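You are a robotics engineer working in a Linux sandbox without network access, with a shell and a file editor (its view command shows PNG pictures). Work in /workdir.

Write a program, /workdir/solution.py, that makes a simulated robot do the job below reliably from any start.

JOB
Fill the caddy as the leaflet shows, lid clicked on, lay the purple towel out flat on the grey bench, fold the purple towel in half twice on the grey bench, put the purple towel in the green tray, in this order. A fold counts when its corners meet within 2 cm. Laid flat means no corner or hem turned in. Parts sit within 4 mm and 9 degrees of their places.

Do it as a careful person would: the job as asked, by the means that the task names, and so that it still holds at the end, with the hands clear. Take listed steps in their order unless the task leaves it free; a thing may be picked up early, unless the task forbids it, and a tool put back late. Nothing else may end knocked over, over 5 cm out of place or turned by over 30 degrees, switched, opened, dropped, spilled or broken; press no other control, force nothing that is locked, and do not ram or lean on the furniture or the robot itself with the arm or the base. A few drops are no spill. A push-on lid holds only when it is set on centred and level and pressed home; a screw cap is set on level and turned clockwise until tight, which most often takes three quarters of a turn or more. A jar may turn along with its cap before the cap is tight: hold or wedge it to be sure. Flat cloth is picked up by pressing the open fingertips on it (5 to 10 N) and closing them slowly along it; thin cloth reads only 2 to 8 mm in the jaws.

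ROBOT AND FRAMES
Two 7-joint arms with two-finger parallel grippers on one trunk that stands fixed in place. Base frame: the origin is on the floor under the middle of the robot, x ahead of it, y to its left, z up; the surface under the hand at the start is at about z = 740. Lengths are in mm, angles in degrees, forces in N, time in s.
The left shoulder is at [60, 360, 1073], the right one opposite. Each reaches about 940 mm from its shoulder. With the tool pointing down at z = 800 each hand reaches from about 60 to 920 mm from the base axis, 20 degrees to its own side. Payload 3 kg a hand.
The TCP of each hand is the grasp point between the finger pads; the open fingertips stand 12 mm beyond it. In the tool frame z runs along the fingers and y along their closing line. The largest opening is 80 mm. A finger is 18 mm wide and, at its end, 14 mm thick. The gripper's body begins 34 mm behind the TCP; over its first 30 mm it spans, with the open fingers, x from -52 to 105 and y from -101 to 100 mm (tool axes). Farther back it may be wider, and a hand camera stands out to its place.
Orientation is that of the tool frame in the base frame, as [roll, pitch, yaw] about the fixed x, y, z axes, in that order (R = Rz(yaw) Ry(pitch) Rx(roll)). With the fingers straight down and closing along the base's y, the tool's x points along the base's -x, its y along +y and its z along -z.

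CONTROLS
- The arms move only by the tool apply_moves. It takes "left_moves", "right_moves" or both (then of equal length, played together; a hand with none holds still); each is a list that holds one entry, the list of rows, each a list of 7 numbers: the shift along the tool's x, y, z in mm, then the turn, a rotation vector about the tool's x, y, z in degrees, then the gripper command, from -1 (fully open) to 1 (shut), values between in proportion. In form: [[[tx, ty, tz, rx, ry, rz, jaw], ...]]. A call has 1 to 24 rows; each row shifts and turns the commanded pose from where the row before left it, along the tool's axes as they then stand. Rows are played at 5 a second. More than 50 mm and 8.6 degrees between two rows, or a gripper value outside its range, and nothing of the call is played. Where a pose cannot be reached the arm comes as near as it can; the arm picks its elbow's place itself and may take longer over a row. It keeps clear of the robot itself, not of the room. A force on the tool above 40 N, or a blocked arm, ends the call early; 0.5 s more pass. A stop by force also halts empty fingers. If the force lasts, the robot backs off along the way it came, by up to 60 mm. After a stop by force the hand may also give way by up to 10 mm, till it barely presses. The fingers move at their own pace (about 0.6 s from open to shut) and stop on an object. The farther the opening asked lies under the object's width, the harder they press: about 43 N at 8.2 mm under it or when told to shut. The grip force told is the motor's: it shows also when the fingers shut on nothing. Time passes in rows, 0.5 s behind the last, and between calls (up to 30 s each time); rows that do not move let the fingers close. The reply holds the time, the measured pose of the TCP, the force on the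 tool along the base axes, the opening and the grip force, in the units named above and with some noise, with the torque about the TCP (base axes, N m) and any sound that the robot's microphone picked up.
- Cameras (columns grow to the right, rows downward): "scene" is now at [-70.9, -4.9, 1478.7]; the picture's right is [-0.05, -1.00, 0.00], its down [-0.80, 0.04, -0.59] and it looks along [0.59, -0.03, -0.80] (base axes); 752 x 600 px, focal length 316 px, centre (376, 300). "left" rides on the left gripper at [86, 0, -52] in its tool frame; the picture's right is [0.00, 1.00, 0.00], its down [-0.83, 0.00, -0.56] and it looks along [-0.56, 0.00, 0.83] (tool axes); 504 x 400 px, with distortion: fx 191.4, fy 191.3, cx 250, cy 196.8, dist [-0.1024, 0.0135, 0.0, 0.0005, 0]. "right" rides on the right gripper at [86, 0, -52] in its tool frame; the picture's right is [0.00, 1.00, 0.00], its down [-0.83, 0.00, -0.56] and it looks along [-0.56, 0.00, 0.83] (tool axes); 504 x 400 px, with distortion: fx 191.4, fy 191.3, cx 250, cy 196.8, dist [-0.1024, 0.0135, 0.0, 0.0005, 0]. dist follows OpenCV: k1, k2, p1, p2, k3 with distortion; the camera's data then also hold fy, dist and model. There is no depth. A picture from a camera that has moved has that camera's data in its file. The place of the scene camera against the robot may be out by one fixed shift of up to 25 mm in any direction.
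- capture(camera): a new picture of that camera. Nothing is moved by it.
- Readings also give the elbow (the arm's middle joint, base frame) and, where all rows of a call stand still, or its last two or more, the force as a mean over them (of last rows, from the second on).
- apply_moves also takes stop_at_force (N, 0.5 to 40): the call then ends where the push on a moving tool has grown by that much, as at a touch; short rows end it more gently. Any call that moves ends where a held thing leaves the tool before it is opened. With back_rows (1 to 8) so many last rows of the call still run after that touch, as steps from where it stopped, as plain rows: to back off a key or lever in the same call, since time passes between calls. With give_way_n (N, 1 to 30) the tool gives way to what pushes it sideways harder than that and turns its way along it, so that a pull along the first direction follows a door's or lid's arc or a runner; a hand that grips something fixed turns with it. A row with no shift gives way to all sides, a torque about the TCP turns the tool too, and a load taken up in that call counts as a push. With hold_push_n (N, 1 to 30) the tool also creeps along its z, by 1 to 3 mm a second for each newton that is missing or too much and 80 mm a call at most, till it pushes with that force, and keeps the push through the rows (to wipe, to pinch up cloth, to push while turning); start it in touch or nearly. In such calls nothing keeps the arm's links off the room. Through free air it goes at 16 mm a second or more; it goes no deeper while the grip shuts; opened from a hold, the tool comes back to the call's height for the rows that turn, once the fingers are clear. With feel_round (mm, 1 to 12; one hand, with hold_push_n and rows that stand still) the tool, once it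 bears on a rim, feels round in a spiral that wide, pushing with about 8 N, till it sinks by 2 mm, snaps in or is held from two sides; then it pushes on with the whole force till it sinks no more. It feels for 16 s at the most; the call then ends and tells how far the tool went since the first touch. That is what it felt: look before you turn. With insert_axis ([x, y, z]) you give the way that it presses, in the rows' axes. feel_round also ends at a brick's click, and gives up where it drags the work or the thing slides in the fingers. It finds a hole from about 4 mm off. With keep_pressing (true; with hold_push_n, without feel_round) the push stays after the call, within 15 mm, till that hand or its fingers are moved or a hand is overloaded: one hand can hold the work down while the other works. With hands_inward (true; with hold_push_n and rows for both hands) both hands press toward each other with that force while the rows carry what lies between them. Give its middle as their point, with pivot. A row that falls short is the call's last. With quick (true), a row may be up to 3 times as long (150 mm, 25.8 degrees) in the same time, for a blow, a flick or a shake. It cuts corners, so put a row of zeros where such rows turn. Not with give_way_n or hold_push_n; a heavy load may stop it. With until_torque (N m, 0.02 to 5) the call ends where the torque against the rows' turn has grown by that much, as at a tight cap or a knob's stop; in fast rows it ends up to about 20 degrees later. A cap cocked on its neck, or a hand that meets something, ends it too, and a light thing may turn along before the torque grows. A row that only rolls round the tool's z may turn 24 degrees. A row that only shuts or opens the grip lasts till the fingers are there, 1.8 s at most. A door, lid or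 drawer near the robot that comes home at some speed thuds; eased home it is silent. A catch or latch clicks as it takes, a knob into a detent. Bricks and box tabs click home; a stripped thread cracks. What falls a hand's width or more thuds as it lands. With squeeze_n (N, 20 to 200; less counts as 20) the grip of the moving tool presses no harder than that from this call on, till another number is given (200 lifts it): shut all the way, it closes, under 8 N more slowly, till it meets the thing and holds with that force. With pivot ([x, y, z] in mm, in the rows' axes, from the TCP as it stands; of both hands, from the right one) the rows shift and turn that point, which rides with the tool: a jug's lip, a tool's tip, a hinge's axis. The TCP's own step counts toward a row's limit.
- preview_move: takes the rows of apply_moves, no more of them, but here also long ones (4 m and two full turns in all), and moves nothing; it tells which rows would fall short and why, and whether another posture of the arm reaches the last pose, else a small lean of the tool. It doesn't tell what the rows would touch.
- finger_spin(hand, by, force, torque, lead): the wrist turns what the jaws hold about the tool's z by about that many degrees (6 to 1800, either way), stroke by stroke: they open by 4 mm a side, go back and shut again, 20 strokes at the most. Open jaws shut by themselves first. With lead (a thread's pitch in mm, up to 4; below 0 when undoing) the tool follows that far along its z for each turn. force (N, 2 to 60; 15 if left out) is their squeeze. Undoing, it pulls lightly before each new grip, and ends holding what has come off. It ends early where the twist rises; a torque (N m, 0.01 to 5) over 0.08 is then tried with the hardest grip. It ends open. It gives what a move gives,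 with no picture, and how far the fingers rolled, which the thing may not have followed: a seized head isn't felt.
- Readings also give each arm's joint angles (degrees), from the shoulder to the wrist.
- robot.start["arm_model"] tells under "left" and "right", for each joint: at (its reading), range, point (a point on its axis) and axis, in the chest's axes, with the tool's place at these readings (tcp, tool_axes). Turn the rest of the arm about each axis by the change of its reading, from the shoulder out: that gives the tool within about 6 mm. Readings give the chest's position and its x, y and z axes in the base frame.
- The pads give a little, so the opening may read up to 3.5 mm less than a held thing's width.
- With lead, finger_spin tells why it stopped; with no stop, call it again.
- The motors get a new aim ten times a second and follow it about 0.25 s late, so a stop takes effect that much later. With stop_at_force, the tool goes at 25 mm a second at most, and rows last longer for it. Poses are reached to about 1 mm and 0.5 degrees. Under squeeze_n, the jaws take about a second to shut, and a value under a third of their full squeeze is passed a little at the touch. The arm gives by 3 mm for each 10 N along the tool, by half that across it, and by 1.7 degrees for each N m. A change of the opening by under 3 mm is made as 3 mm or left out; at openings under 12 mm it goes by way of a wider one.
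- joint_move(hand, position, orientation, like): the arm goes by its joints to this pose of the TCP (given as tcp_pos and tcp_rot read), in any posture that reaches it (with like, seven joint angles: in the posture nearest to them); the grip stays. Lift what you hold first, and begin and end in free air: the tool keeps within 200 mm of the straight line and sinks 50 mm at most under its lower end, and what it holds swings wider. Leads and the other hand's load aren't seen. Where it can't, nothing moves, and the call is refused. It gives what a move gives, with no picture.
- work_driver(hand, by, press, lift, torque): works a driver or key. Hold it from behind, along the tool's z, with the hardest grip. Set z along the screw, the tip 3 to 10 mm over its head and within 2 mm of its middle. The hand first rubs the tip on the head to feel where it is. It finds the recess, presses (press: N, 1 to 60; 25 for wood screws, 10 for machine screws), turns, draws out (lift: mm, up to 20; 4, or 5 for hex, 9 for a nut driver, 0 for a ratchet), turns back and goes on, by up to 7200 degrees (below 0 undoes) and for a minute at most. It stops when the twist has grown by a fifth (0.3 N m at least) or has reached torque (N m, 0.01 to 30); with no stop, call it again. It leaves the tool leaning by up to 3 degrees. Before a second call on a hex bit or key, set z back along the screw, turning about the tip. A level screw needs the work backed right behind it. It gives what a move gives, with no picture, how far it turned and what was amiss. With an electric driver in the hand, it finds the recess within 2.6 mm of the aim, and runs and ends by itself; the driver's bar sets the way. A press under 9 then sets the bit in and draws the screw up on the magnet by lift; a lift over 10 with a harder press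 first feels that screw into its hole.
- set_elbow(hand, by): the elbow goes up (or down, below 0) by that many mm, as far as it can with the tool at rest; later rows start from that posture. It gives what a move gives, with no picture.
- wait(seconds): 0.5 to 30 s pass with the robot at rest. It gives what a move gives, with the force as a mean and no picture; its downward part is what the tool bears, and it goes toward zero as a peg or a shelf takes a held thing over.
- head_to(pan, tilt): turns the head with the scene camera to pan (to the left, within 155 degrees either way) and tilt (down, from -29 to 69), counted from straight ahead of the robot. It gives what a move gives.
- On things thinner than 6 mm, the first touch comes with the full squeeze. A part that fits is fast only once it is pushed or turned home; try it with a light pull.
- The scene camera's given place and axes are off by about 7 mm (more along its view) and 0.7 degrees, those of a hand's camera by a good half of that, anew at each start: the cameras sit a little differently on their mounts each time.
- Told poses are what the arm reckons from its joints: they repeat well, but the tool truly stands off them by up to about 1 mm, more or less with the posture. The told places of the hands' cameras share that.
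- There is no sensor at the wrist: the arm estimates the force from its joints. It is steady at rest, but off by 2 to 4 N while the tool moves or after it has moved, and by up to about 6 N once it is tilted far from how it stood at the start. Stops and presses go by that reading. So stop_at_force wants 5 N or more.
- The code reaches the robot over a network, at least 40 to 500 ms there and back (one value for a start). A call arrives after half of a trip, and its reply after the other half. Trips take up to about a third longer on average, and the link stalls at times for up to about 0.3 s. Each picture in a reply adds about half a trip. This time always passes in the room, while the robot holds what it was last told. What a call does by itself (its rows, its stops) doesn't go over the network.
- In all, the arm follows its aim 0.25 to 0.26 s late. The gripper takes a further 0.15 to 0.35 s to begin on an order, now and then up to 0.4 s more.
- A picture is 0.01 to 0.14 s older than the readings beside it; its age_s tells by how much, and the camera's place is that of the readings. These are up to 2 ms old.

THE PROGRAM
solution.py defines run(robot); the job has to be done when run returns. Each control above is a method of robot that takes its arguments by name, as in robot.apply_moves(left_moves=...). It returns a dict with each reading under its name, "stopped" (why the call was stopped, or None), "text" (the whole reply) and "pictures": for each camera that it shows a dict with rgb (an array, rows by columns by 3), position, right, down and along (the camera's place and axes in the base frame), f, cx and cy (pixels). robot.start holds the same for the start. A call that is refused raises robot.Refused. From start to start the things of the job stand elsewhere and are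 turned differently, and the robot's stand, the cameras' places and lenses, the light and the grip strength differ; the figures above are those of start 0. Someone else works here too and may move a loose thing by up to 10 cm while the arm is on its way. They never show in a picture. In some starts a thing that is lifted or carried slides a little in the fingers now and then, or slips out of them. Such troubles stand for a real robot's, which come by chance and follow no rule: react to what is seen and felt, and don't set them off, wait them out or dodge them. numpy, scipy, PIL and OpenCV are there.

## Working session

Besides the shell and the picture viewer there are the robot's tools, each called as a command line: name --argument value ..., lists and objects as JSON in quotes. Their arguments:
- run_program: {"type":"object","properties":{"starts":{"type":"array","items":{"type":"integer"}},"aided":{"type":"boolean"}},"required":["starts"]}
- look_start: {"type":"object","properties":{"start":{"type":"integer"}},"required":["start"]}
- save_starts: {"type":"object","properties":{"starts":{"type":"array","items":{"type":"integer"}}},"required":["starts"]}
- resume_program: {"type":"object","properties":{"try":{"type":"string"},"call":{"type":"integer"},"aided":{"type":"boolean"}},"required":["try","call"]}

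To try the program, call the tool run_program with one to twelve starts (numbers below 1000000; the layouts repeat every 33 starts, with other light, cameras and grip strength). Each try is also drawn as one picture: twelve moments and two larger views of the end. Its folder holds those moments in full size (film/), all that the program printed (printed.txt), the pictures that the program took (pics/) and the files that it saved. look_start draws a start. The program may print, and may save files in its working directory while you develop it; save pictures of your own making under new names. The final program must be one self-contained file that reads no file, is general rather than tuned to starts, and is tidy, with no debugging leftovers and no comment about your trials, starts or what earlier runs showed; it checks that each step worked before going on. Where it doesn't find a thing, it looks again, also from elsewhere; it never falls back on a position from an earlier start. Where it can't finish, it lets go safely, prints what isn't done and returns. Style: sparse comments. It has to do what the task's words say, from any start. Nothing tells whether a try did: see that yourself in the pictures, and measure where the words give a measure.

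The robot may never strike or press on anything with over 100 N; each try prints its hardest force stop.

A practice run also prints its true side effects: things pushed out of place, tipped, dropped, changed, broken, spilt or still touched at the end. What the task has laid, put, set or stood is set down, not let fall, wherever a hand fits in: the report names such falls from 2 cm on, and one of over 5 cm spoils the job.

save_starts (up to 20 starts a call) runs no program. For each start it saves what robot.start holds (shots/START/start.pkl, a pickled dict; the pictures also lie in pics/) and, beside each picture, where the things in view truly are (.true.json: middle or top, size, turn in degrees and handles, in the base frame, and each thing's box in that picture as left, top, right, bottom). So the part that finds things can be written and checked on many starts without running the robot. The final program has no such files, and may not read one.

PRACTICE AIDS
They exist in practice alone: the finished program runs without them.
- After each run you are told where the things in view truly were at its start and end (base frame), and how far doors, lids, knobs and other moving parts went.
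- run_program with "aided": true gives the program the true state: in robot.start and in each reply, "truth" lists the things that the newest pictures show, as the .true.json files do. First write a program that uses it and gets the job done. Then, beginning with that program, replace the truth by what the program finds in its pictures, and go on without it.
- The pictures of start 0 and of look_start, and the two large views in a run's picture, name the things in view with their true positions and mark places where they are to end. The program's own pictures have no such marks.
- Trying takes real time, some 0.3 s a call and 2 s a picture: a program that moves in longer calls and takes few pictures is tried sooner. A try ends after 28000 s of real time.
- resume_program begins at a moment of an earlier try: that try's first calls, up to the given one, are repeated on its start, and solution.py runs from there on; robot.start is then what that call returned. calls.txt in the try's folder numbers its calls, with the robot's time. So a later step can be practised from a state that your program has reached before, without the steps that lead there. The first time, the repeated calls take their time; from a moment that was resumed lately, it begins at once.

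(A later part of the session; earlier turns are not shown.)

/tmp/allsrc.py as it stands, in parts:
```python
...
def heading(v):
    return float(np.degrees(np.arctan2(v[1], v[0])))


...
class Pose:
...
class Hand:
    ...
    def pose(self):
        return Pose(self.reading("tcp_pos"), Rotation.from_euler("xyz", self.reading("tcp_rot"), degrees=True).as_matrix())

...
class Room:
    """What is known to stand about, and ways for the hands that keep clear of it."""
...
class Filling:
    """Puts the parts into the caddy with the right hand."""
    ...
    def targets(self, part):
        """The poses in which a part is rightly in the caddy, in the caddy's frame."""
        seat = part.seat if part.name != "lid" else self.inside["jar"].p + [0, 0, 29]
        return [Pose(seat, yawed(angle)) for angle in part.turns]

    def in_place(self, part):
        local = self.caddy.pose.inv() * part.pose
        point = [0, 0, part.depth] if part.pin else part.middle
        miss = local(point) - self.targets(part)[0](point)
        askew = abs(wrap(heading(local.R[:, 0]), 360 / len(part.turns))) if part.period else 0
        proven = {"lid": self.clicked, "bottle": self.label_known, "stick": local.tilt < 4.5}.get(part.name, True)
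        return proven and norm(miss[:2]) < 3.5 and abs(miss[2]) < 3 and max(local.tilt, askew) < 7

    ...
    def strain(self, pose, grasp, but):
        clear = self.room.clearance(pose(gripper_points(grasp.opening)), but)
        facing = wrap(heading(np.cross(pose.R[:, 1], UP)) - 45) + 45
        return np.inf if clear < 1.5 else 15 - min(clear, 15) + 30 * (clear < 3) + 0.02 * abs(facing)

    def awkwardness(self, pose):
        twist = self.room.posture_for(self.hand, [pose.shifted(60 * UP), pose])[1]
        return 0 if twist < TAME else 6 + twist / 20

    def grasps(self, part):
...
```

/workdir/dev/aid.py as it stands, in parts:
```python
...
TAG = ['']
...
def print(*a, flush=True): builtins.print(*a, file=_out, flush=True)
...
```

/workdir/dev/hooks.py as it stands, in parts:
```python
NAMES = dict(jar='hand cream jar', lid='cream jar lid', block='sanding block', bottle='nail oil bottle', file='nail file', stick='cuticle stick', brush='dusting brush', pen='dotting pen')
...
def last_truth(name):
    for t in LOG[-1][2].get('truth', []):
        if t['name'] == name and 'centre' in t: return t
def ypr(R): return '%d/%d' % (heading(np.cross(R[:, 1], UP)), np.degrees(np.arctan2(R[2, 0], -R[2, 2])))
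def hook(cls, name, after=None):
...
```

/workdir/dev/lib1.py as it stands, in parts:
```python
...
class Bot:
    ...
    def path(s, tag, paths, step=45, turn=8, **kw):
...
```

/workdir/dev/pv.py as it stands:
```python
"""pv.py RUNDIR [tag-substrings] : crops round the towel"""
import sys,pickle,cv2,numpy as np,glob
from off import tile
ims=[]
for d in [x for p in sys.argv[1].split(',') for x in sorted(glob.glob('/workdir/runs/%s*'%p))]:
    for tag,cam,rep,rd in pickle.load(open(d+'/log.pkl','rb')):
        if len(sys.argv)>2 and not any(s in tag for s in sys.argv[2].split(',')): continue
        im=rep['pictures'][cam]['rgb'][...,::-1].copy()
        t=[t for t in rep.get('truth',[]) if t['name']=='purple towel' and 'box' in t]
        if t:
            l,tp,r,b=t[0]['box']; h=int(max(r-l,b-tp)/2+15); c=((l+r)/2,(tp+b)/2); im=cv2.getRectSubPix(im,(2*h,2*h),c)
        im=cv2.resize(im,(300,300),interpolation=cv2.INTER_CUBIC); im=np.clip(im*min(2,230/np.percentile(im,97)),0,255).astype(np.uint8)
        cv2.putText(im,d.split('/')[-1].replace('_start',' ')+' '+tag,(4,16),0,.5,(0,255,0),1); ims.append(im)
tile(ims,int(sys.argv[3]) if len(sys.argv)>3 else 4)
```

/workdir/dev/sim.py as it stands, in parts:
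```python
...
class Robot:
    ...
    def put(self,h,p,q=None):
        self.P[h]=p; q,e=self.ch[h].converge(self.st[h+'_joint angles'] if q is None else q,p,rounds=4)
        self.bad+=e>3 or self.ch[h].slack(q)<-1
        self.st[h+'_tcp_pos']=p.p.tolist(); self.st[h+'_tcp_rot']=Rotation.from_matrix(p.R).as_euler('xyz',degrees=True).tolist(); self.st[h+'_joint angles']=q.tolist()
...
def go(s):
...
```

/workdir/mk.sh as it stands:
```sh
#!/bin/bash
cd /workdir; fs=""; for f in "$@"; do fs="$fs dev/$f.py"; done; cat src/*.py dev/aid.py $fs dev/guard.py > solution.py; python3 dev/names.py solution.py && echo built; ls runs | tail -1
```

```bash
cd /workdir && for f in aid hooks th f2 guard sim mock; do echo "#### $f"; cat dev/$f.py; done; echo "### sum"; cat sum.py; cat res.sh
```

```text
#### aid


# ---- dev aids
import time, pickle
T0 = time.time()
LOG = []
TAG = ['']
_call = Rig.call
SKIP = ('t:', 'left_', 'right_', 'chest', 'head pan', 'taken', 'hardest', 'stops so')
def _traced(self, control, **kw):
    try:
        r = _call(self, control, **kw)
    except Exception as e:
        print('   REFUSED', control, e, flush=True); raise
    self.n = getattr(self, 'n', 0) + 1
    if control == 'capture':
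        LOG.append((TAG[0], kw['camera'], dict(r), {k: v for k, v in self.state.items() if k not in ('pictures', 'arm_model')}))
        return r
    if not VERBOSE[0]: return r
    hs = [h for h in ('left', 'right') if h + '_moves' in kw or kw.get('hand') == h]
    opts = {k: v for k, v in kw.items() if not k.endswith('_moves') and k not in ('hand', 'position', 'orientation', 'like')}
    s = self.state
    print('#%d' % self.n, TAG[0], control[:5], opts or '', 't=%.1f' % s['t'], 'STOP' if r.get('stopped') else '',
          *['| %s p%s f%s gap %.1f gf %.0f q%s e%d' % (h[0], s[h + '_tcp_pos'], [round(x) for x in s[h + '_wrist_force']], s[h + '_finger_gap'], s[h + '_grasp_force'], [round(x) for x in s[h + '_joint angles']], s[h + '_elbow'][1]) for h in hs], 'real %.0f' % (time.time() - T0), flush=True)
    for l in r['text'].split('\n'):
        if l.strip() and not l.startswith(SKIP) and 'joints allow' not in l: print('   !', l.split('; the commanded')[0][:400], flush=True)
    return r
VERBOSE = [True]
Rig.call = _traced
def tag(t): TAG[0] = t
def truth(r, name):
    for t in r.get('truth', []):
        if t['name'] == name and ('centre' in t or 'box' in t): return t
def save_log(name='log.pkl'): pickle.dump(LOG, open(name, 'wb'))
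_init = Rig.__init__
def _resume_init(self, robot):
    if 'left_tcp_pos' not in robot.start or 'arm_model' not in robot.start:
        st = dict(robot.wait(seconds=0.5)); st['arm_model'] = pickle.loads(bytes.fromhex(ARM_MODEL)); robot.start = st
    _init(self, robot)
Rig.__init__ = _resume_init
ARM_MODEL = '80027d71002858040000006c65667471017d7102285802000000617471035d71042847403cb5c28f5c28f647403e1eb851eb851f473fe6b851eb851eb847405560000000000047bfd33333333333334740501147ae147ae147403d70a3d70a3d7165580500000072616e676571055d7106285d71072847c064800000000000474064800000000000655d71082847c058c00000000000474058c00000000000655d71092847c064800000000000474064800000000000655d710a28474018000000000000474065c00000000000655d710b2847c064800000000000474064800000000000655d710c2847c040800000000000474066600000000000655d710d2847c06a20000000000047405dc0000000000065655805000000706f696e74710e5d710f285d71102847404e000000000000474076800000000000470000000000000000655d71112847404e000000000000474076800000000000470000000000000000655d711228474068e33333333333474071bccccccccccd47407114cccccccccd655d71132847407053333333333347406f13333333333347406cfccccccccccd655d7114284740828e666666666647404e8ccccccccccd47406189999999999a655d7115284740828e666666666647404e8ccccccccccd47406189999999999a655d711628474084f4cccccccccd47403199999999999a474040c00000000000656558040000006178697371175d7118285d71192847000000000000000047000000000000000047bff0000000000000655d711a28473fdebedfa43fe5c9473fec10624dd2f1aa470000000000000000655d711b2847bfdc2a9930be0ded473fcedc5d6388659547bfebae147ae147ae655d711c28473fdf58e219652bd4473febe5c91d14e3bd47bf79652bd3c36113655d711d2847bfe91d14e3bcd35b473fdc6a7ef9db22d1473fdbac710cb295ea655d711e28473fdf79a6b50b0f28473febdcc63f14120647bf56f0068db8bac7655d711f2847bf4d7dbf487fcb92473f6205bc01a36e2f473ff000000000000065655806000000736c6964657371205d7121288989898989898965580300000074637071225d712328474084f5999999999a4740314ccccccccccd47c050a00000000000655809000000746f6f6c5f6178657371245d7125285d71262847bff0000000000000473f33a92a3055326147bf4d7dbf487fcb92655d712728473f33a92a30553261473ff000000000000047bf6205bc01a36e2f655d712828473f4d7dbf487fcb9247bf6205bc01a36e2f47bff00000000000006565755805000000726967687471297d712a2868035d712b2847bfe6b851eb851eb847c03635c28f5c28f6473fc0a3d70a3d70a44740618fae147ae148473faeb851eb851eb847404edeb851eb851f47bfe33333333333336568055d712c285d712d2847c0648000000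00000474064800000000000655d712e2847c058c00000000000474058c00000000000655d712f2847c064800000000000474064800000000000655d713028474018000000000000474065c00000000000655d71312847c064800000000000474064800000000000655d71322847c040800000000000474066600000000000655d71332847c06a20000000000047405dc000000000006565680e5d7134285d71352847404e00000000000047c076800000000000470000000000000000655d71362847404e00000000000047c076800000000000470000000000000000655d71372847c04dc0000000000047c076680000000000474072480000000000655d713828474030e6666666666647c07674cccccccccd4740743b3333333333655d713928474078a1999999999a47c076b3333333333347406ad00000000000655d713a28474078a1999999999a47c076b3333333333347406ad00000000000655d713b2847407e21999999999a47c076c3333333333347405ad9999999999a656568175d713c285d713d28470000000000000000470000000000000000473ff0000000000000655d713e28473f8999999999999a473fefff2e48e8a71e470000000000000000655d713f2847bfd832ca57a786c2473f73404ea4a8c155473feda027525460aa655d714028473f85182a9930be0e473fefff2e48e8a71e47bf4d7dbf487fcb92655d714128473fec2de00d1b717647bf8374bc6a7ef9db47bfde52bd3c361134655d714228473f85e9e1b089a027473fefff2e48e8a71e470000000000000000655d71432847bf33a92a3055326147000000000000000047bff0000000000000656568205d714428898989898989896568225d71452847407e21999999999a47c076c3333333333347401d99999999999a6568245d7146285d71472847bff0000000000000473f33a92a30553261473f33a92a30553261655d714828473f33a92a30553261473ff0000000000000470000000000000000655d71492847bf33a92a3055326147000000000000000047bff0000000000000656575752e'
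import os, re, builtins
START = int(re.search(r'start(\d+)', os.getcwd()).group(1)) if re.search(r'start(\d+)', os.getcwd()) else 0
_out = open('out.txt', 'w')
def print(*a, flush=True): builtins.print(*a, file=_out, flush=True)
RUN = int(re.search(r'(\d+)_start', os.getcwd()).group(1)) if re.search(r'(\d+)_start', os.getcwd()) else 0
#### hooks
NAMES = dict(jar='hand cream jar', lid='cream jar lid', block='sanding block', bottle='nail oil bottle', file='nail file', stick='cuticle stick', brush='dusting brush', pen='dotting pen')
np.set_printoptions(precision=1, suppress=True, linewidth=200)
def last_truth(name):
    for t in LOG[-1][2].get('truth', []):
        if t['name'] == name and 'centre' in t: return t
def ypr(R): return '%d/%d' % (heading(np.cross(R[:, 1], UP)), np.degrees(np.arctan2(R[2, 0], -R[2, 2])))
def hook(cls, name, after=None):
    f = getattr(cls, name)
    def g(self, *a, **k):
        old = TAG[0]; p = next((x for x in a if isinstance(x, Thing)), None)
        TAG[0] = ((p.name + ' ') if p else '') + name
        try:
            r = f(self, *a, **k)
            if after: after(self, r, *a)
            return r
        except Trouble as e:
            print('>> TROUBLE', TAG[0], e); raise
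        finally: TAG[0] = old
    setattr(cls, name, g)
def _close(self, r, part):
    t = last_truth(NAMES[part.name]); c = last_truth('wooden caddy'); s = ''
    if t and part.pose is not None:
        s = 'err %s tilt %.1f/%s' % (part.pose(part.middle) - t['centre'], part.pose.tilt, t['tilt'])
        if part.period: s += ' yaw %.1f' % wrap(heading(part.pose.R[:, 0]) - t['yaw'] - 90, 360 if part.name == 'bottle' and self.label_known else part.period)
        if c: s += ' true miss %s' % (np.array(t['centre']) - c['centre'] - part.seat - part.middle + [0, 0, 14])
    print('>> CLOSE', part.name, r, '%.2f' % SCORE[0], s)
SCORE = [0]
_measure = Filling.measure
def measure(self, part, views):
    r = _measure(self, part, views); SCORE[0] = r[1]
    if 'still' in TAG[0]: print('   measure', len(views), '%.2f' % r[1], r[0](part.middle) - part.pose(part.middle), 'tilt %.1f' % r[0].tilt)
    return r
Filling.measure = measure
hook(Filling, 'close_look', _close)
hook(Filling, 'calibrate', lambda s, r: print('>> MOUNT', s.hand.mount, s.caddy.pose.p))
hook(Filling, 'plan', lambda s, r, h, p, g: print('>> PLAN', p.name, h.name, '%.0f' % r[0], r[1] and (ypr((p.pose * r[1].tool).R), ypr((r[2] * r[1].tool).R), r[1].width, r[1].tool.p)))
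hook(Filling, 'in_hand', lambda s, r, p, g, held, v: print('>> INHAND', p.name, '%.2f' % r[1], 'foot', r[0].p - held.p, 'turn', turn_of(r[0].R @ held.R.T)))
hook(Filling, 'still_there', lambda s, r, *a: r or print('>> NOT THERE'))
hook(Filling, 'pick_up', lambda s, r, h, p, g: r is None and print('>> MISSED', p.name))
for n in ('survey', 'find', 'find_label', 'put_in', 'set_down', 'put_back', 'press_lid', 'lean', 'let_go', 'install', 'find_caddy'): hook(Filling, n)
_track = Filling.track_caddy
def track(self, view, screens=()):
    old = self.caddy.pose; r = _track(self, view, screens); print('   caddy', r, old.offset_to(self.caddy.pose)); return r
Filling.track_caddy = track
#### th
def tt(r=None):
    t = truth(r or LOG[-1][2], 'purple towel')
    return (np.array(t['own_corners']), t['lies_open'], t['top_z']) if t else (None, 0, 0)
def thook(name, after=None):
    f = getattr(Folding, name)
    def g(self, *a, **k):
        old = TAG[0]; TAG[0] = (old + ' ' + name).strip()
        try:
            r = f(self, *a, **k)
            if after: after(self, r, *a)
            return r
        except (Slip, Trouble) as e:
            print('>> FAIL', TAG[0], repr(e), [h.gap for h in self.hands]); raise
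        finally: TAG[0] = old
    setattr(Folding, name, g)
def ii(a): return str(np.round(a).astype(int).tolist()).replace(' ', '')
def _see(self, r, *a):
    c, lo, top = tt(); s = '%s y%.0f b%.0f a%.2f' % (ii(r.size), r.yaw, r.bluntness(), area(r.edge) / LENGTH / WIDTH)
    if c is not None:
        d = (c[:, :2] - c[1, :2]) @ r.axes
        if lo < 0.35: s += ' | PACK B%s C%s D%s z%s spread %.0f' % (ii(d[2]), ii(d[3]), ii(d[0]), ii(c[[1, 2, 3, 0], 2] - 740), max(norm(p - q) for p in d for q in d))
        elif r.size[0] < 200: s += ' | STRIP right %s left %s z%s' % (ii(d[2]), ii(d[3] - d[0]), ii(c[2:, 2] - 740))
        elif lo > 0.6: s += ' | FLAT %s near %.0f' % (ii(c - [self.near, self.middle, 740]), self.near)
    print('>> SEE #%d' % self.rig.n, s, lo, top - 740)
thook('see_towel', _see)
def _tray(s, r):
    t = truth(LOG[-1][2], 'green tray'); print('TRAY', r.size, t and (r.centre - t['centre'][:2], round(wrap(r.yaw - t['yaw'], 90), 1)))
thook('see_tray', _tray)
thook('unmoved', lambda s, r, h: r or print('>> MOVED'))
thook('pinch', lambda s, r, g, *a: print('GAPS', TAG[0], [h.gap for h in g]))
for n in ('spread', 'shake_out', 'fold_across', 'fold_along', 'draw_in', 'recover'): thook(n)
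_c2 = Rig.call
WALL = [None]
def _live(self, control, **kw):
    r = _c2(self, control, **kw)
    if control != 'capture' and TAG[0]:
        c = tt(r)[0]
        if c is not None: print('     live', ii(c), tt(r)[2])
        if WALL[0]:
            m = self.right.chain.outermost(self.right.joints) - WALL[0].wall
            if m < 12: print('>> WALL #%d' % self.n, round(m))
    return r
Rig.call = _live

_carry = Folding.carry
def carry(self, ways, mm, least=1.3):
    if 'caddy' in self.room.floors:
        for h, w in ways.items():
            m = min(self.room.clearance(p(gripper_points(10)), ['behind']) for p in w)
            if m < 12: print('>> CLEAR', TAG[0], h.name, round(m))
    try: return _carry(self, ways, mm, least)
    finally:
        e = max(norm(h.pose.offset_to(h.aim)[:3]) for h in ways)
        if e > 5: print('>> SHORT', TAG[0], round(e))
Folding.carry = carry
#### f2
VARS = {9: dict(t2=27), 24: dict(t2=29), 22: dict(t2=31), 32: dict(t2=33), 13: dict(t2=28), 31: dict(t2=30)}
_frun = Filling.run
def frun(self):
    try: _frun(self)
    finally:
        self.room.look_from(self.hand, [eye_at(self.caddy.pose([-40, 0, 240]), down(0, 20))])
        c = last_truth('wooden caddy'); C = Pose([*c['centre'][:2], 748], yawed(c['yaw'] + 90)); s = []
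        for p in self.parts.values():
            t = last_truth(NAMES[p.name])
            s.append('%s %s' % (p.name, t and '%s t%.0f%s' % (ii(C.inv()(t['centre']) - p.seat - p.middle), t['tilt'], ' y%.0f' % wrap(t['yaw'] - c['yaw'], 360 / len(p.turns)) if p.period else '')))
        print('>> END t=%.0f' % self.hand.rig.state['t'], '; '.join(s))
        WALL[0] = self.room
Filling.run = frun
_whole = run
def run(robot):
    Folding.V.update(VARS.get(START % 33, {})); print('>> VAR', VARS.get(START % 33))
    _whole(robot)
#### guard
_run = run
def run(robot):
    import traceback
    try: _run(robot)
    except Exception:
        print('>> CRASH', ' | '.join(l.strip() for l in traceback.format_exc().split('\n')[-7:] if l.strip() and '~' not in l and '^' not in l))
    finally: save_log()
#### sim
"""sim.py layouts: planner-only dry run with true poses"""
from shapes import *
import p1,time,sys
from p1 import ypr
class Robot:
    class Refused(Exception): pass
    def __init__(self,s):
        self.start=pickle.load(open('/workdir/shots/%d/start.pkl'%s,'rb')); self.st=dict(self.start); self.n=self.nj=0; self.rng=np.random.default_rng(s); self.width=0; self.bad=0
        self.ch={h:Chain(self.start['arm_model'][h],np.array(self.start['chest position'])) for h in ('left','right')}
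        self.P={h:pose_of(self.st,h) for h in self.ch}
    def put(self,h,p,q=None):
        self.P[h]=p; q,e=self.ch[h].converge(self.st[h+'_joint angles'] if q is None else q,p,rounds=4)
        self.bad+=e>3 or self.ch[h].slack(q)<-1
        self.st[h+'_tcp_pos']=p.p.tolist(); self.st[h+'_tcp_rot']=Rotation.from_matrix(p.R).as_euler('xyz',degrees=True).tolist(); self.st[h+'_joint angles']=q.tolist()
    def apply_moves(self,**k):
        for h in self.ch:
            for r in k.get(h+'_moves',[[]])[0]:
                self.put(h,self.P[h]*Pose(r[:3],turn(r[3:6])))
                o=40*(1-r[6]); self.st[h+'_finger_gap']=max(o,self.width-1); self.st[h+'_grasp_force']=20*(o<self.width-1)
            if h+'_moves' in k and norm(np.sum(k[h+'_moves'][0],0)[:3])>60:
                q=np.array(self.st[h+'_joint angles']); d=self.rng.normal(0,3); q2=self.ch[h].converge(q+[d,0,-d,0,0,0,0],self.P[h],rounds=4)[0]
                if self.ch[h].slack(q2)>0: self.st[h+'_joint angles']=q2.tolist()
        self.n+=1; return dict(self.st,stopped=None,text='snap')
    def joint_move(self,hand,position,orientation,like):
        self.nj+=1; self.put(hand,Pose(position,Rotation.from_euler('xyz',orientation,degrees=True).as_matrix()),like); return dict(self.st,stopped=None,text='')
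def go(s):
    F=p1.setup(s); R=Robot(s); F.hand.rig.robot=R; out=[]; t0=time.time()
    Hand.look=lambda self:types.SimpleNamespace(tool=self.pose)
    F.survey=lambda:0; F.review=lambda *a:0; F.track_caddy=lambda *a:True; F.measure=lambda p,v:(p.pose,.8); F.in_hand=lambda p,g,h,v:(h,0); F.disturbed=lambda:[]
    def lab(p): F.label_known=True
    F.find_label=lab; pk,pl,ins=F.pick_up,F.plan,F.install
    def pick(p,g):
        R.width=g.width; pick=p.pose*g.tool
        if F.c>22: out.append('%s c%d %s%s'%(p.name,F.c,ypr(pick.R),' w%d'%g.width if p.name=='block' else ''))
        return pk(p,g)
    def plan(p,goals):
        r=pl(p,goals); F.c=min(r[0],999) if goals[0].p[0]>510 else min(F.c,r[0]+20); return r
    def install(p,d):
        try: ins(p,d)
        except Trouble as e: out.append('[%s: %s]'%(p.name,str(e)[:44])); raise
    F.pick_up,F.plan,F.install=pick,plan,install; w=F.room.withdraw
    F.room.withdraw=lambda h:(out.append('WITHDRAW'),w(h))[1]
    try: F.room.park(F.hand.rig.left); F.run(); F.room.park(F.hand)
    except Trouble as e: out.append('FAILED '+str(e))
    return '%d j%d%s %s %.0fs'%(s,R.nj,' BAD%d'%R.bad if R.bad else '',' | '.join(out),time.time()-t0)
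if __name__=='__main__':
    from multiprocessing import Pool
    for l in Pool(4).imap(go,[int(a) for a in sys.argv[1:]] or [s for s in range(33) if s!=15]): print(l,flush=True)
#### mock
"""mock.py [start]: runs solution.py on a kinematic stand-in, to catch plain coding slips"""
import sys,os,pickle,runpy,numpy as np,json
s=int(sys.argv[1]) if len(sys.argv)>1 else 2
os.makedirs('/tmp/001_start%d'%s,exist_ok=True); os.chdir('/tmp/001_start%d'%s)
G=runpy.run_path('/workdir/solution.py'); Pose,turn,Rot=G['Pose'],G['turn'],G['Rotation']
class Robot:
    class Refused(Exception): pass
    def __init__(self):
        self.start=pickle.load(open('/workdir/shots/%d/start.pkl'%s,'rb')); self.st=dict(self.start); self.n=0
        self.st['truth']=[t for c in ('scene','left','right') for t in json.load(open('/workdir/shots/%d/pics/000_%s.true.json'%(s,c)))['things']]
        self.ch={h:G['Chain'](self.start['arm_model'][h],np.array(self.start['chest position'])) for h in ('left','right')}
    def put(self,h,p,q=None):
        self.st[h+'_tcp_pos']=p.p.round(1).tolist(); self.st[h+'_tcp_rot']=Rot.from_matrix(p.R).as_euler('xyz',degrees=True).tolist()
        self.st[h+'_joint angles']=self.ch[h].converge(self.st[h+'_joint angles'] if q is None else q,p,rounds=5)[0].tolist()
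    def reply(self):
        self.n+=1
        if self.n>400: raise SystemExit('400 calls')
        return dict(self.st,stopped=None,text='')
    def apply_moves(self,**k):
        assert len({len(v[0]) for n,v in k.items() if n.endswith('_moves')})==1
        for h in ('left','right'):
            for r in k.get(h+'_moves',[[]])[0]:
                assert len(k[h+'_moves'][0])<=24 and np.linalg.norm(r[:3])<=50 and np.linalg.norm(r[3:6])<=8.6 and -1<=r[6]<=1,r
                self.put(h,Pose(self.st[h+'_tcp_pos'],Rot.from_euler('xyz',self.st[h+'_tcp_rot'],degrees=True).as_matrix())*Pose(r[:3],turn(r[3:6]))); self.st[h+'_finger_gap']=max(4.,40*(1-r[6]))
        json.dumps(k); return self.reply()
    def joint_move(self,hand,position,orientation,like): self.put(hand,Pose(position,Rot.from_euler('xyz',orientation,degrees=True).as_matrix()),like); return self.reply()
    def capture(self,camera): return self.reply()
    def wait(self,seconds): return self.reply()
    def head_to(self,**k): return self.reply()
G['run'](Robot()); print(open('out.txt').read()[-600:])
### sum
import sys,glob,re,collections
for p in sys.argv[1].split(','):
  for d in sorted(glob.glob('/workdir/runs/%s*'%p)):
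    L=open(d+'/out.txt').read().split('\n'); print('==',d.split('/')[-1], next((l[7:] for l in L if l.startswith('>> VAR') and 'None' not in l),''))
    n=collections.Counter(l.split()[2] for l in L if l.startswith('>> CLOSE'))
    odd={k:v for k,v in n.items() if v!=2}
    if odd: print('  looks',odd)
    last=''; wall=[]
    for l in L:
        if l.startswith('#'): last=l.split('{')[0].split(' t=')[0]
        if l.startswith('>> WALL'): wall.append(int(l.split()[-1]))
        elif l.startswith('>> CLOSE'):
            if ' False ' in l: print('  ',last.split()[0],l[3:150])
        elif l.startswith('>> SEE'):
            if '|' in l or len(sys.argv)>2: print('  ',re.sub(r'FLAT.*near \d+','FLAT',l[7:]))
        elif re.match(r'>> (END|TROUBLE|NOT THERE|MISSED|FAIL|MOVED|CLEAR|SHORT|CRASH|NOTE)|Not done',l): print('  ',last.split()[0],l[:330].replace('>> ',''))
        elif l.startswith('   !') and not re.search('snap|click|Held push|held push|pushes with',l) and (len(sys.argv)>2 or not re.search('put_in|set_down|press_lid',last) or 'thud' in l or 'left the' in l): print('  ',last,l[3:150])
        elif 'REFUSED' in l: print('  ',last,l[:120])
    print('   gaps',[l.split('pinch ')[-1] for l in L if l.startswith('GAPS')], 'wall %d'%min(wall) if wall and min(wall)<6 else '')
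#!/bin/bash
cd /workdir; date +%T; for r in ${1//,/ }; do for d in runs/${r}*; do echo "== $d"; grep -hE 'TOWEL|STOP|VAR|!|OFFS|>>|REFUSED' $d/out.txt | grep -vE "${SKIP:-MOUNT}" | cut -c1-210; grep -A12 Traceback $d/printed.txt; done; done; cd dev; [ -n "$2" ] && python3 pv.py "$@"
```

```bash
cd /workdir && python3 - <<'E'
import re
s=open('dev/hooks.py').read()
s=s.replace("""        except Trouble as e:
            print('>> TROUBLE', TAG[0], e); raise""","""        except Trouble as e:
            print('>> TROUBLE', TAG[0], e); raise
        except Slip:
            if name == 'carry': print('>> NOTE slip', TAG[0], self.hand.pose.p, self.hand.gap)
            raise""")
s=s.replace("lambda s, r, h, p, g: print('>> PLAN', p.name, h.name,","lambda s, r, p, g: print('>> PLAN', p.name,")
s=s.replace("lambda s, r, h, p, g: r is None","lambda s, r, p, g: r is None")
s=s.replace("'put_back', ","'carry', 'overlook', ")
s+="""
hook(Filling, 'disturbed', lambda s, r: r and print('>> NOTE disturbed', [p.name for p in r]))
hook(Filling, 'candidates', lambda s, r, p, v: print('>> NOTE candidates', p.name, [(q(p.middle).round().tolist(), round(q.tilt)) for q in r], last_truth(NAMES[p.name]) and (last_truth(NAMES[p.name])['centre'], last_truth(NAMES[p.name])['tilt'])))
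_lower = Filling.lower_in
def lower_in(self, *a):
    n = self.hand.rig.n; r = _lower(self, *a)
    if not r or self.hand.rig.n - n > 9: print('>> NOTE lower_in', TAG[0], r, 'calls', self.hand.rig.n - n, (self.hand.pose.p - a[0].p))
    return r
Filling.lower_in = lower_in
_review = Filling.review
def review(self, views, doubt=0.35):
    old = {n: p.pose for n, p in self.parts.items()}; _review(self, views, doubt)
    for n, p in self.parts.items():
        if doubt < 1 and p.pose is not old[n]: print('>> NOTE review', n, old[n] and old[n].p, p.pose.p, last_truth(NAMES[n]) and last_truth(NAMES[n])['centre'])
Filling.review = review
_withdraw = Room.withdraw
Room.withdraw = lambda s, h: (print('>> NOTE withdraw', TAG[0]), _withdraw(s, h))[1]
"""
open('dev/hooks.py','w').write(s)
E
cat dev/shapes.py dev/p1.py | head -80; cd dev; cat > /tmp/d.py <<'E'
import sys; sys.path.insert(0,'/workdir/dev')
import sim
from sim import *
_t=Filling.transfer
def tr(self,part,d):
    _t(self,part,d)
    if part.name=='block': print('block', part.pose.p.round(1), heading(part.pose.R[:,0]), self.lost_at, 'block' in self.inside, self.in_place(part))
Filling.transfer=tr
print(go(4))
E
python3 /tmp/d.py
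```

```text
from off import *
def pocket(x,y,*h): return Piece((ring(h[0],0) if len(h)==1 else cuboid(*h,0))+[x,y,0])
CADDY=[Piece(cuboid(50,105,-28,0),'wood'),pocket(-20,72,22),pocket(-20,12,13.5,13.5),pocket(-20,-60,13,36),pocket(28,78,3,10.5),pocket(28,30,4),pocket(28,-16,5.5),pocket(28,-72,13)]
SH=dict(jar=[Piece(lathe((0,20),(26,20)),'cream'),Piece(lathe((26,17.5),(35,17.5)),'cream')],
 lid=[Piece(lathe((0,21),(12,21)),'leaf'),Piece(ring(16,12),'white')],
 block=[Piece(cuboid(12,35,0,24),'mint')],
 bottle=[Piece(cuboid(12.5,12.5,0,36),'amber'),Piece(lathe((42,7.5),(66,7.5)),'white')],
 stick=[Piece(lathe((0,2.5),(110,2.5)),'wood')],
 file=[Piece(cuboid(2,9,0,110),'red')],
 brush=[Piece(lathe((0,11),(42,11)),'maroon'),Piece(lathe((42,12),(64,17),(76,14.5)),'pink')],
 pen=[Piece(lathe((0,4),(92,4)),'blue')])
NAMES = dict(jar='hand cream jar', lid='cream jar lid', block='sanding block', bottle='nail oil bottle', file='nail file', stick='cuticle stick', brush='dusting brush', pen='dotting pen')
H=dict(jar=35,lid=12,block=24,bottle=66,file=110,stick=110,brush=78,pen=111)
def tpose(v,n):
    t=v.truth.get(NAMES[n])
    return t and Pose(np.array(t['centre'])-UP*H[n]/2 if n=='block' else [*t['centre'][:2],t['foot_top_z'][0]],yawed(t['yaw']+90))
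def calibrate(V):
    C=[v for v in V if v.tag=='cal']; c=C[0].truth['wooden caddy']['centre']
    scr=[(p,tpose(C[0],n)) for n in SH if tpose(C[0],n) for p in SH[n] if p.solid]
    P,s=fit(CADDY[:1],Pose([c[0],c[1],776]),C,[9,9,.3,.1,.1,3],scr,reaches=(6,4),calibrate=True)
    P,s=fit(CADDY,Pose([*P.p[:2],776],yawed(heading(P.R[:,0]))),C,[9,9,.3,.1,.1,3],scr,reaches=(2.5,1.5,1),calibrate=True)
    return P,s
def draw(v,pieces,pose,sc=3,crop=70,screens=(),reach=1.5,centre=None):
    c=v.pixels(pose(np.vstack([p.points for p in pieces]).mean(0)) if centre is None else centre); o=np.round(c).astype(int)-crop
    M=np.array([[sc,0,-o[0]*sc],[0,sc,-o[1]*sc]],float); im=cv2.warpAffine(bgr(v),M,(2*crop*sc,2*crop*sc),flags=cv2.INTER_CUBIC)
    hid=[*screens,*((p,pose) for p in pieces if p.solid)]
    for p in pieces:
        pts,nr,_=v.contour(p,pose,hid)
        if not len(pts): continue
        off,m=v.edges(p,pts,nr,reach); px=v.pixels(pts)
        for q,n,d,w in zip(px,nr,off,m):
            cv2.circle(im,tuple(np.round((q-o)*sc).astype(int).tolist()),1,(0,255,255) if w>.4 else (0,0,255),-1)
    return im
MOUNTS=pickle.load(open('/workdir/dev/mounts.pkl','rb'))
def loadc(d):
    V=load(d); V[0].hand.mount=MOUNTS[d]; return V
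from shapes import *
import time
def setup(s):
    st=pickle.load(open('/workdir/shots/%d/start.pkl'%s,'rb')); rig=Rig(types.SimpleNamespace(start=st)); room=Room(rig); F=Filling(rig,room); T=TRUTH[s]
    c=T['wooden caddy']['centre']; F.set_caddy(Pose([c[0],c[1],748])); board=F.caddy.pose*Pose([-105,0,0]); room.wall=c[1]-290
    room.floors['board']=Prism(board(cuboid(165,120,0))); behind=Pose([c[0],c[1],0])
    room.things["behind"] = [Prism(behind(cuboid(150, 600, 810) + [235, 300, 0]))]+[Prism(behind(cuboid(100, 400, top) + [x + 100, 380, 0])) for x, top in ((110, 880), (135, 950), (160, 1010))]
    room.note(F.holder,board*Pose([-136,-60,0]))
    for n,p in F.parts.items():
        t=T.get(NAMES[n])
        if t is None or 'yaw' not in t:
            if p.pin: room.note(p,F.holder.pose*Pose([0,p.socket,2]))
            continue
        room.note(p,tpose(types.SimpleNamespace(truth=T),n))
    return F
def ypr(R): return '%d/%d'%(heading(np.cross(R[:,1],UP)),np.degrees(np.arctan2(R[2,0],-R[2,2])))
if __name__=='__main__':
  for s in (map(int,sys.argv[1:]) if sys.argv[1:] else range(33)):
    F=setup(s); out=[]; t0=time.time()
    for n,p in F.parts.items():
        if p.pose is None: out.append(n+'?'); continue
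        tg=F.targets(p); c,g,goal=F.plan(F.hand,p,[F.caddy.pose*t for t in tg]); kind=''; i=0
        if c>40 and not p.pin:
            for kind_,h,pen in (('ASIDE ',F.hand,15),('LEFT ',F.hand.rig.left,35)):
                r=F.plan(h,p,F.free_places(p))
                if r[0]+pen<c: c,g,goal=r[0]+pen,*r[1:]; kind=kind_
        if g is None: out.append(n.upper()+' NONE'); continue
        pick=p.pose*g.tool; put=goal*g.tool
        if c>19 or s<5: out.append('%s%s c%d %s>%s%s'%(kind,n[:3],c,ypr(pick.R),ypr(put.R).split('/')[0],(' w%d s%d'%(g.width,g.tool.p[1]) if n=='block' else ' z%d'%g.tool.p[2] if p.pin else '')))
        F.inside[n]=tg[i]; F.room.note(p,F.caddy.pose*tg[i])
    print(s,' | '.join(out),'%.0fs'%(time.time()-t0),flush=True)
block [ 346.9 -181.   748. ] 105.00000000000001 {} False False
block [ 346.9 -181.   748. ] 90.0 {} False False
block [ 346.9 -181.   748. ] 90.0 {} False False
block [ 346.9 -181.   748. ] 90.0 {} False False
block [ 346.9 -181.   748. ] 90.0 {} False False
block [ 346.9 -181.   748. ] 90.0 {} False False
block [ 405.9 -193.   748. ] 90.0 {} False False
block [ 405.9 -193.   748. ] 90.0 {} False False
block [ 405.9 -193.   748. ] 90.0 {} False False
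block [ 405.9 -193.   748. ] 90.0 {} False False
block [ 405.9 -193.   748. ] 90.0 {} False False
block [ 405.9 -193.   748. ] 90.0 {} False False
block [ 405.9 -193.   748. ] 90.0 {} False False
block [ 405.9 -193.   748. ] 90.0 {} False False
block [ 405.9 -193.   748. ] 90.0 {} False False
block [ 405.9 -193.   748. ] 90.0 {} False False
block [ 405.9 -193.   748. ] 90.0 {} False False
block [ 405.9 -193.   748. ] 90.0 {} False False
4 j4 [block: the block does not sit in its place] | [block: the block does not sit in its place] | [block: the block does not sit in its place] | FAILED the block does not sit in its place 32s
```

```bash
cd /workdir/dev; cat > /tmp/d.py <<'E'
import sys; sys.path.insert(0,'/workdir/dev')
import sim
from sim import *
_t=Filling.transfer
N=[0]
def tr(self,part,d):
    if part.name=='block' and N[0]<2:
        N[0]+=1
        print('caddy',self.caddy.pose.p,'wall',self.room.wall,'block',part.pose.p,{n:p.pose.p.round().tolist() for n,p in self.parts.items()})
        for g in self.grasps(part):
            pick=part.pose*g.tool; s=self.strain(pick,g,['block'])
            if s<np.inf:
                print(ypr(pick.R),g.width,g.tool.p[1],'%.0f %.0f %.0f'%(g.cost,s,self.awkwardness(pick)),[(ypr((self.caddy.pose*t*g.tool).R),round(min(999,self.strain(self.caddy.pose*t*g.tool,g,['block']))),round(min(999,self.awkwardness(self.caddy.pose*t*g.tool)))) for t in self.targets(part)]) if g.cost<4 or g.width>60 and g.cost<21 else 0
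    if N[0]==2: raise SystemExit
    _t(self,part,d)
Filling.transfer=tr
print(go(4))
E
python3 /tmp/d.py
```

```text
caddy [ 558. -253.  748.] wall -543.0 block [ 313. -140.  748.] {'jar': [538.0, -181.0, 764.0], 'lid': [538.0, -181.0, 793.0], 'block': [313.0, -140.0, 748.0], 'bottle': [444.0, -232.0, 748.0], 'stick': [317.0, -312.0, 750.0], 'file': [316.0, -275.0, 750.0], 'brush': [460.0, -331.0, 748.0], 'pen': [318.0, -352.0, 750.0]}
126/0 24 0.0 0 3 0 [('90/0', 12, 0), ('-90/0', 12, 0)]
126/0 24 -18.0 2 3 0 [('90/0', 12, 0), ('-90/0', 12, 0)]
126/0 24 18.0 2 3 0 [('90/0', 12, 0), ('-90/0', 12, 0)]
-54/0 24 0.0 0 1 0 [('-90/0', 12, 0), ('89/0', 12, 0)]
-54/0 24 -18.0 2 1 0 [('-90/0', 12, 0), ('89/0', 12, 0)]
-54/0 24 18.0 2 1 0 [('-90/0', 12, 0), ('89/0', 12, 0)]
36/0 70 0.0 18 1 0 [('0/0', 2, 0), ('180/0', 4, 0)]
-144/0 70 0.0 18 4 0 [('180/0', 4, 0), ('0/0', 2, 0)]
126/12 24 0.0 2 3 0 [('90/12', 11, 0), ('-90/12', 999, 0)]
126/12 24 -18.0 4 3 0 [('90/12', 14, 0), ('-90/12', 999, 0)]
126/12 24 18.0 4 3 0 [('90/12', 7, 0), ('-90/12', 14, 0)]
-54/12 24 0.0 2 1 0 [('-90/12', 999, 0), ('89/12', 11, 0)]
-54/12 24 -18.0 4 1 0 [('-90/12', 14, 0), ('89/12', 7, 0)]
-54/12 24 18.0 4 1 0 [('-90/12', 999, 0), ('89/12', 14, 0)]
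36/12 70 0.0 20 1 0 [('0/12', 0, 0), ('180/12', 15, 0)]
-144/12 70 0.0 20 4 inf [('180/12', 15, 0), ('0/12', 0, 0)]
126/22 24 0.0 3 3 8 [('90/22', 10, 0), ('-90/22', 999, 0)]
-54/22 24 0.0 3 1 0 [('-90/22', 999, 0), ('89/22', 10, 0)]
126/-14 24 0.0 2 3 0 [('90/-14', 999, 0), ('-90/-14', 999, 0)]
-54/-14 24 0.0 2 1 12 [('-90/-14', 999, 0), ('89/-14', 999, 0)]
36/-14 70 0.0 20 1 12 [('0/-14', 999, 0), ('180/-14', 999, 0)]
-144/-14 70 0.0 20 4 0 [('180/-14', 999, 0), ('0/-14', 999, 0)]
caddy [ 558. -253.  748.] wall -543.0 block [ 346.9 -181.   748. ] {'jar': [538.0, -181.0, 764.0], 'lid': [538.0, -181.0, 793.0], 'block': [347.0, -181.0, 748.0], 'bottle': [444.0, -232.0, 748.0], 'stick': [317.0, -312.0, 750.0], 'file': [316.0, -275.0, 750.0], 'brush': [460.0, -331.0, 748.0], 'pen': [318.0, -352.0, 750.0]}
-165/0 24 0.0 0 4 0 [('90/0', 12, 0), ('-90/0', 12, 0)]
-165/0 24 -18.0 2 4 0 [('90/0', 12, 0), ('-90/0', 12, 0)]
14/0 24 0.0 0 0 0 [('-90/0', 12, 0), ('89/0', 12, 0)]
14/0 24 -18.0 2 0 0 [('-90/0', 12, 0), ('89/0', 12, 0)]
105/0 70 0.0 18 2 0 [('0/0', 2, 0), ('180/0', 4, 0)]
-75/0 70 0.0 18 2 0 [('180/0', 4, 0), ('0/0', 2, 0)]
-165/12 24 0.0 2 12 inf [('90/12', 11, 0), ('-90/12', 999, 0)]
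-165/12 24 -18.0 4 4 inf [('90/12', 14, 0), ('-90/12', 999, 0)]
14/12 24 0.0 2 0 0 [('-90/12', 999, 0), ('89/12', 11, 0)]
14/12 24 -18.0 4 0 0 [('-90/12', 14, 0), ('89/12', 7, 0)]
14/12 24 18.0 4 1 0 [('-90/12', 999, 0), ('89/12', 14, 0)]
105/12 70 0.0 20 2 0 [('0/12', 0, 0), ('180/12', 15, 0)]
-75/12 70 0.0 20 2 0 [('180/12', 15, 0), ('0/12', 0, 0)]
14/22 24 0.0 3 0 0 [('-90/22', 999, 0), ('89/22', 10, 0)]
-165/-14 24 0.0 2 4 0 [('90/-14', 999, 0), ('-90/-14', 999, 0)]
14/-14 24 0.0 2 11 12 [('-90/-14', 999, 0), ('89/-14', 999, 0)]
105/-14 70 0.0 20 2 0 [('0/-14', 999, 0), ('180/-14', 999, 0)]
-75/-14 70 0.0 20 2 12 [('180/-14', 999, 0), ('0/-14', 999, 0)]
```

```bash
cd /workdir/dev; cat > /tmp/d.py <<'E'
import sys; sys.path.insert(0,'/workdir/dev')
import sim
from sim import *
_p=Filling.plan
def pl(self,part,goals):
    r=_p(self,part,goals); print('plan',part.name,len(goals),r[0]); return r
Filling.plan=pl
_l=Filling.lower_in
def lo(self,put,*a):
    r=_l(self,put,*a); print('lower',r,self.hand.pose.p-put.p); return r
Filling.lower_in=lo
_s=Filling.set_down
def sd(self,*a):
    _s(self,*a); print('setdown'); raise SystemExit
Filling.set_down=sd
print(go(4))
E
python3 /tmp/d.py
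```

```text
plan jar 24 1.7999999999999998
lower True [-0.  0. -1.]
plan lid 24 11.971696890104123
lower True [ 0.  0. -1.]
plan block 2 14.100000000000001
lower False [-0.4 -4.8 11.4]
setdown
```

```bash
cd /workdir; grep -h "the commanded" -r runs/0*/calls.txt runs/0*/printed.txt runs/0*/out.txt 2>/dev/null | cut -c1-400 | sort | uniq -c | sort -rn | head -5; grep -A8 "lid press_lid" runs/044*start9*/out.txt | cut -c1-220 | head -24
```

```text
      8    ! stopped in row 10 (right hand): the force on the tool changed by as much as was asked; the commanded pose now lies on the row's line, as far along as the tool got
      5    ! stopped in row 14 (right hand): the force on the tool changed by as much as was asked; the commanded pose now lies on the row's line, as far along as the tool got
      4    ! stopped in row 9 (right hand): the force on the tool changed by as much as was asked; the commanded pose now lies on the row's line, as far along as the tool got
      4    ! stopped in row 6 (right hand): the force on the tool changed by as much as was asked; the commanded pose now lies on the row's line, as far along as the tool got
      3    ! stopped in row 9 (right hand): the arm was blocked (forearm on something outside); the commanded pose is now the measured one
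```

```bash
cd /workdir; grep -B1 -A7 "press_lid" runs/044*start9*/out.txt | cut -c1-260 | head -24; ls runs/044*start9*
```

```text
     live [[460,-40,743],[557,-128,746],[390,-209,743],[326,46,743]] 782.0
#68 press_lid apply {'hold_push_n': 28, 'insert_axis': [0.01047178411624579, 0.001745232668436631, 0.9999436463623116]} t=119.0  | r p[538.6, -280.1, 806.1] f[-9, -2, 27] gap 40.8 gf 33 q[-12, 21, 19, 139, -20, 21, 24] e-372 real 209
   ! heard: snap
     live [[460,-40,743],[557,-128,746],[390,-209,743],[326,46,743]] 782.0
#69 lid let_go apply  t=121.1  | r p[538.6, -280.2, 804.8] f[0, 0, 2] gap 52.8 gf 0 q[-12, 21, 18, 140, -20, 21, 24] e-372 real 214
     live [[460,-40,743],[557,-128,746],[390,-209,743],[326,46,743]] 782.0
#70 lid let_go apply  t=122.4  | r p[538.0, -279.4, 834.3] f[0, 1, 1] gap 52.8 gf 0 q[-14, 16, 22, 140, -16, 24, 21] e-370 real 216
     live [[460,-40,743],[557,-128,746],[390,-209,743],[326,46,743]] 782.0
#71 lid close_look apply  t=124.3  | r p[613.2, -280.9, 912.4] f[0, -1, 1] gap 52.8 gf 0 q[-15, 21, 24, 115, -8, 58, 14] e-376 real 218
calls.txt
film
film.png
log.pkl
out.txt
pics
printed.txt
solution.py
```

```bash
cd /workdir && python3 - <<'E'
s=open('dev/sim.py').read()
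s=s.replace("        self.n+=1; return dict(self.st,stopped=None,text='snap')","        if 'hold_push_n' in k: self.P['right']=self.P['right']*Pose([0,0,.3*k['hold_push_n']])\n        self.n+=1; return dict(self.st,stopped=None,text='snap')")
open('dev/sim.py','w').write(s)
s=open('dev/f2.py').read()
s=s.replace("VARS = {9: dict(t2=27), 24: dict(t2=29), 22: dict(t2=31), 32: dict(t2=33), 13: dict(t2=28), 31: dict(t2=30)}","VARS = {15: dict(e1=-13), 5: dict(e1=-13), 13: dict(e1=-13)}")
open('dev/f2.py','w').write(s)
E
./mk.sh hooks th f2
```

```text
built
044_start9
```

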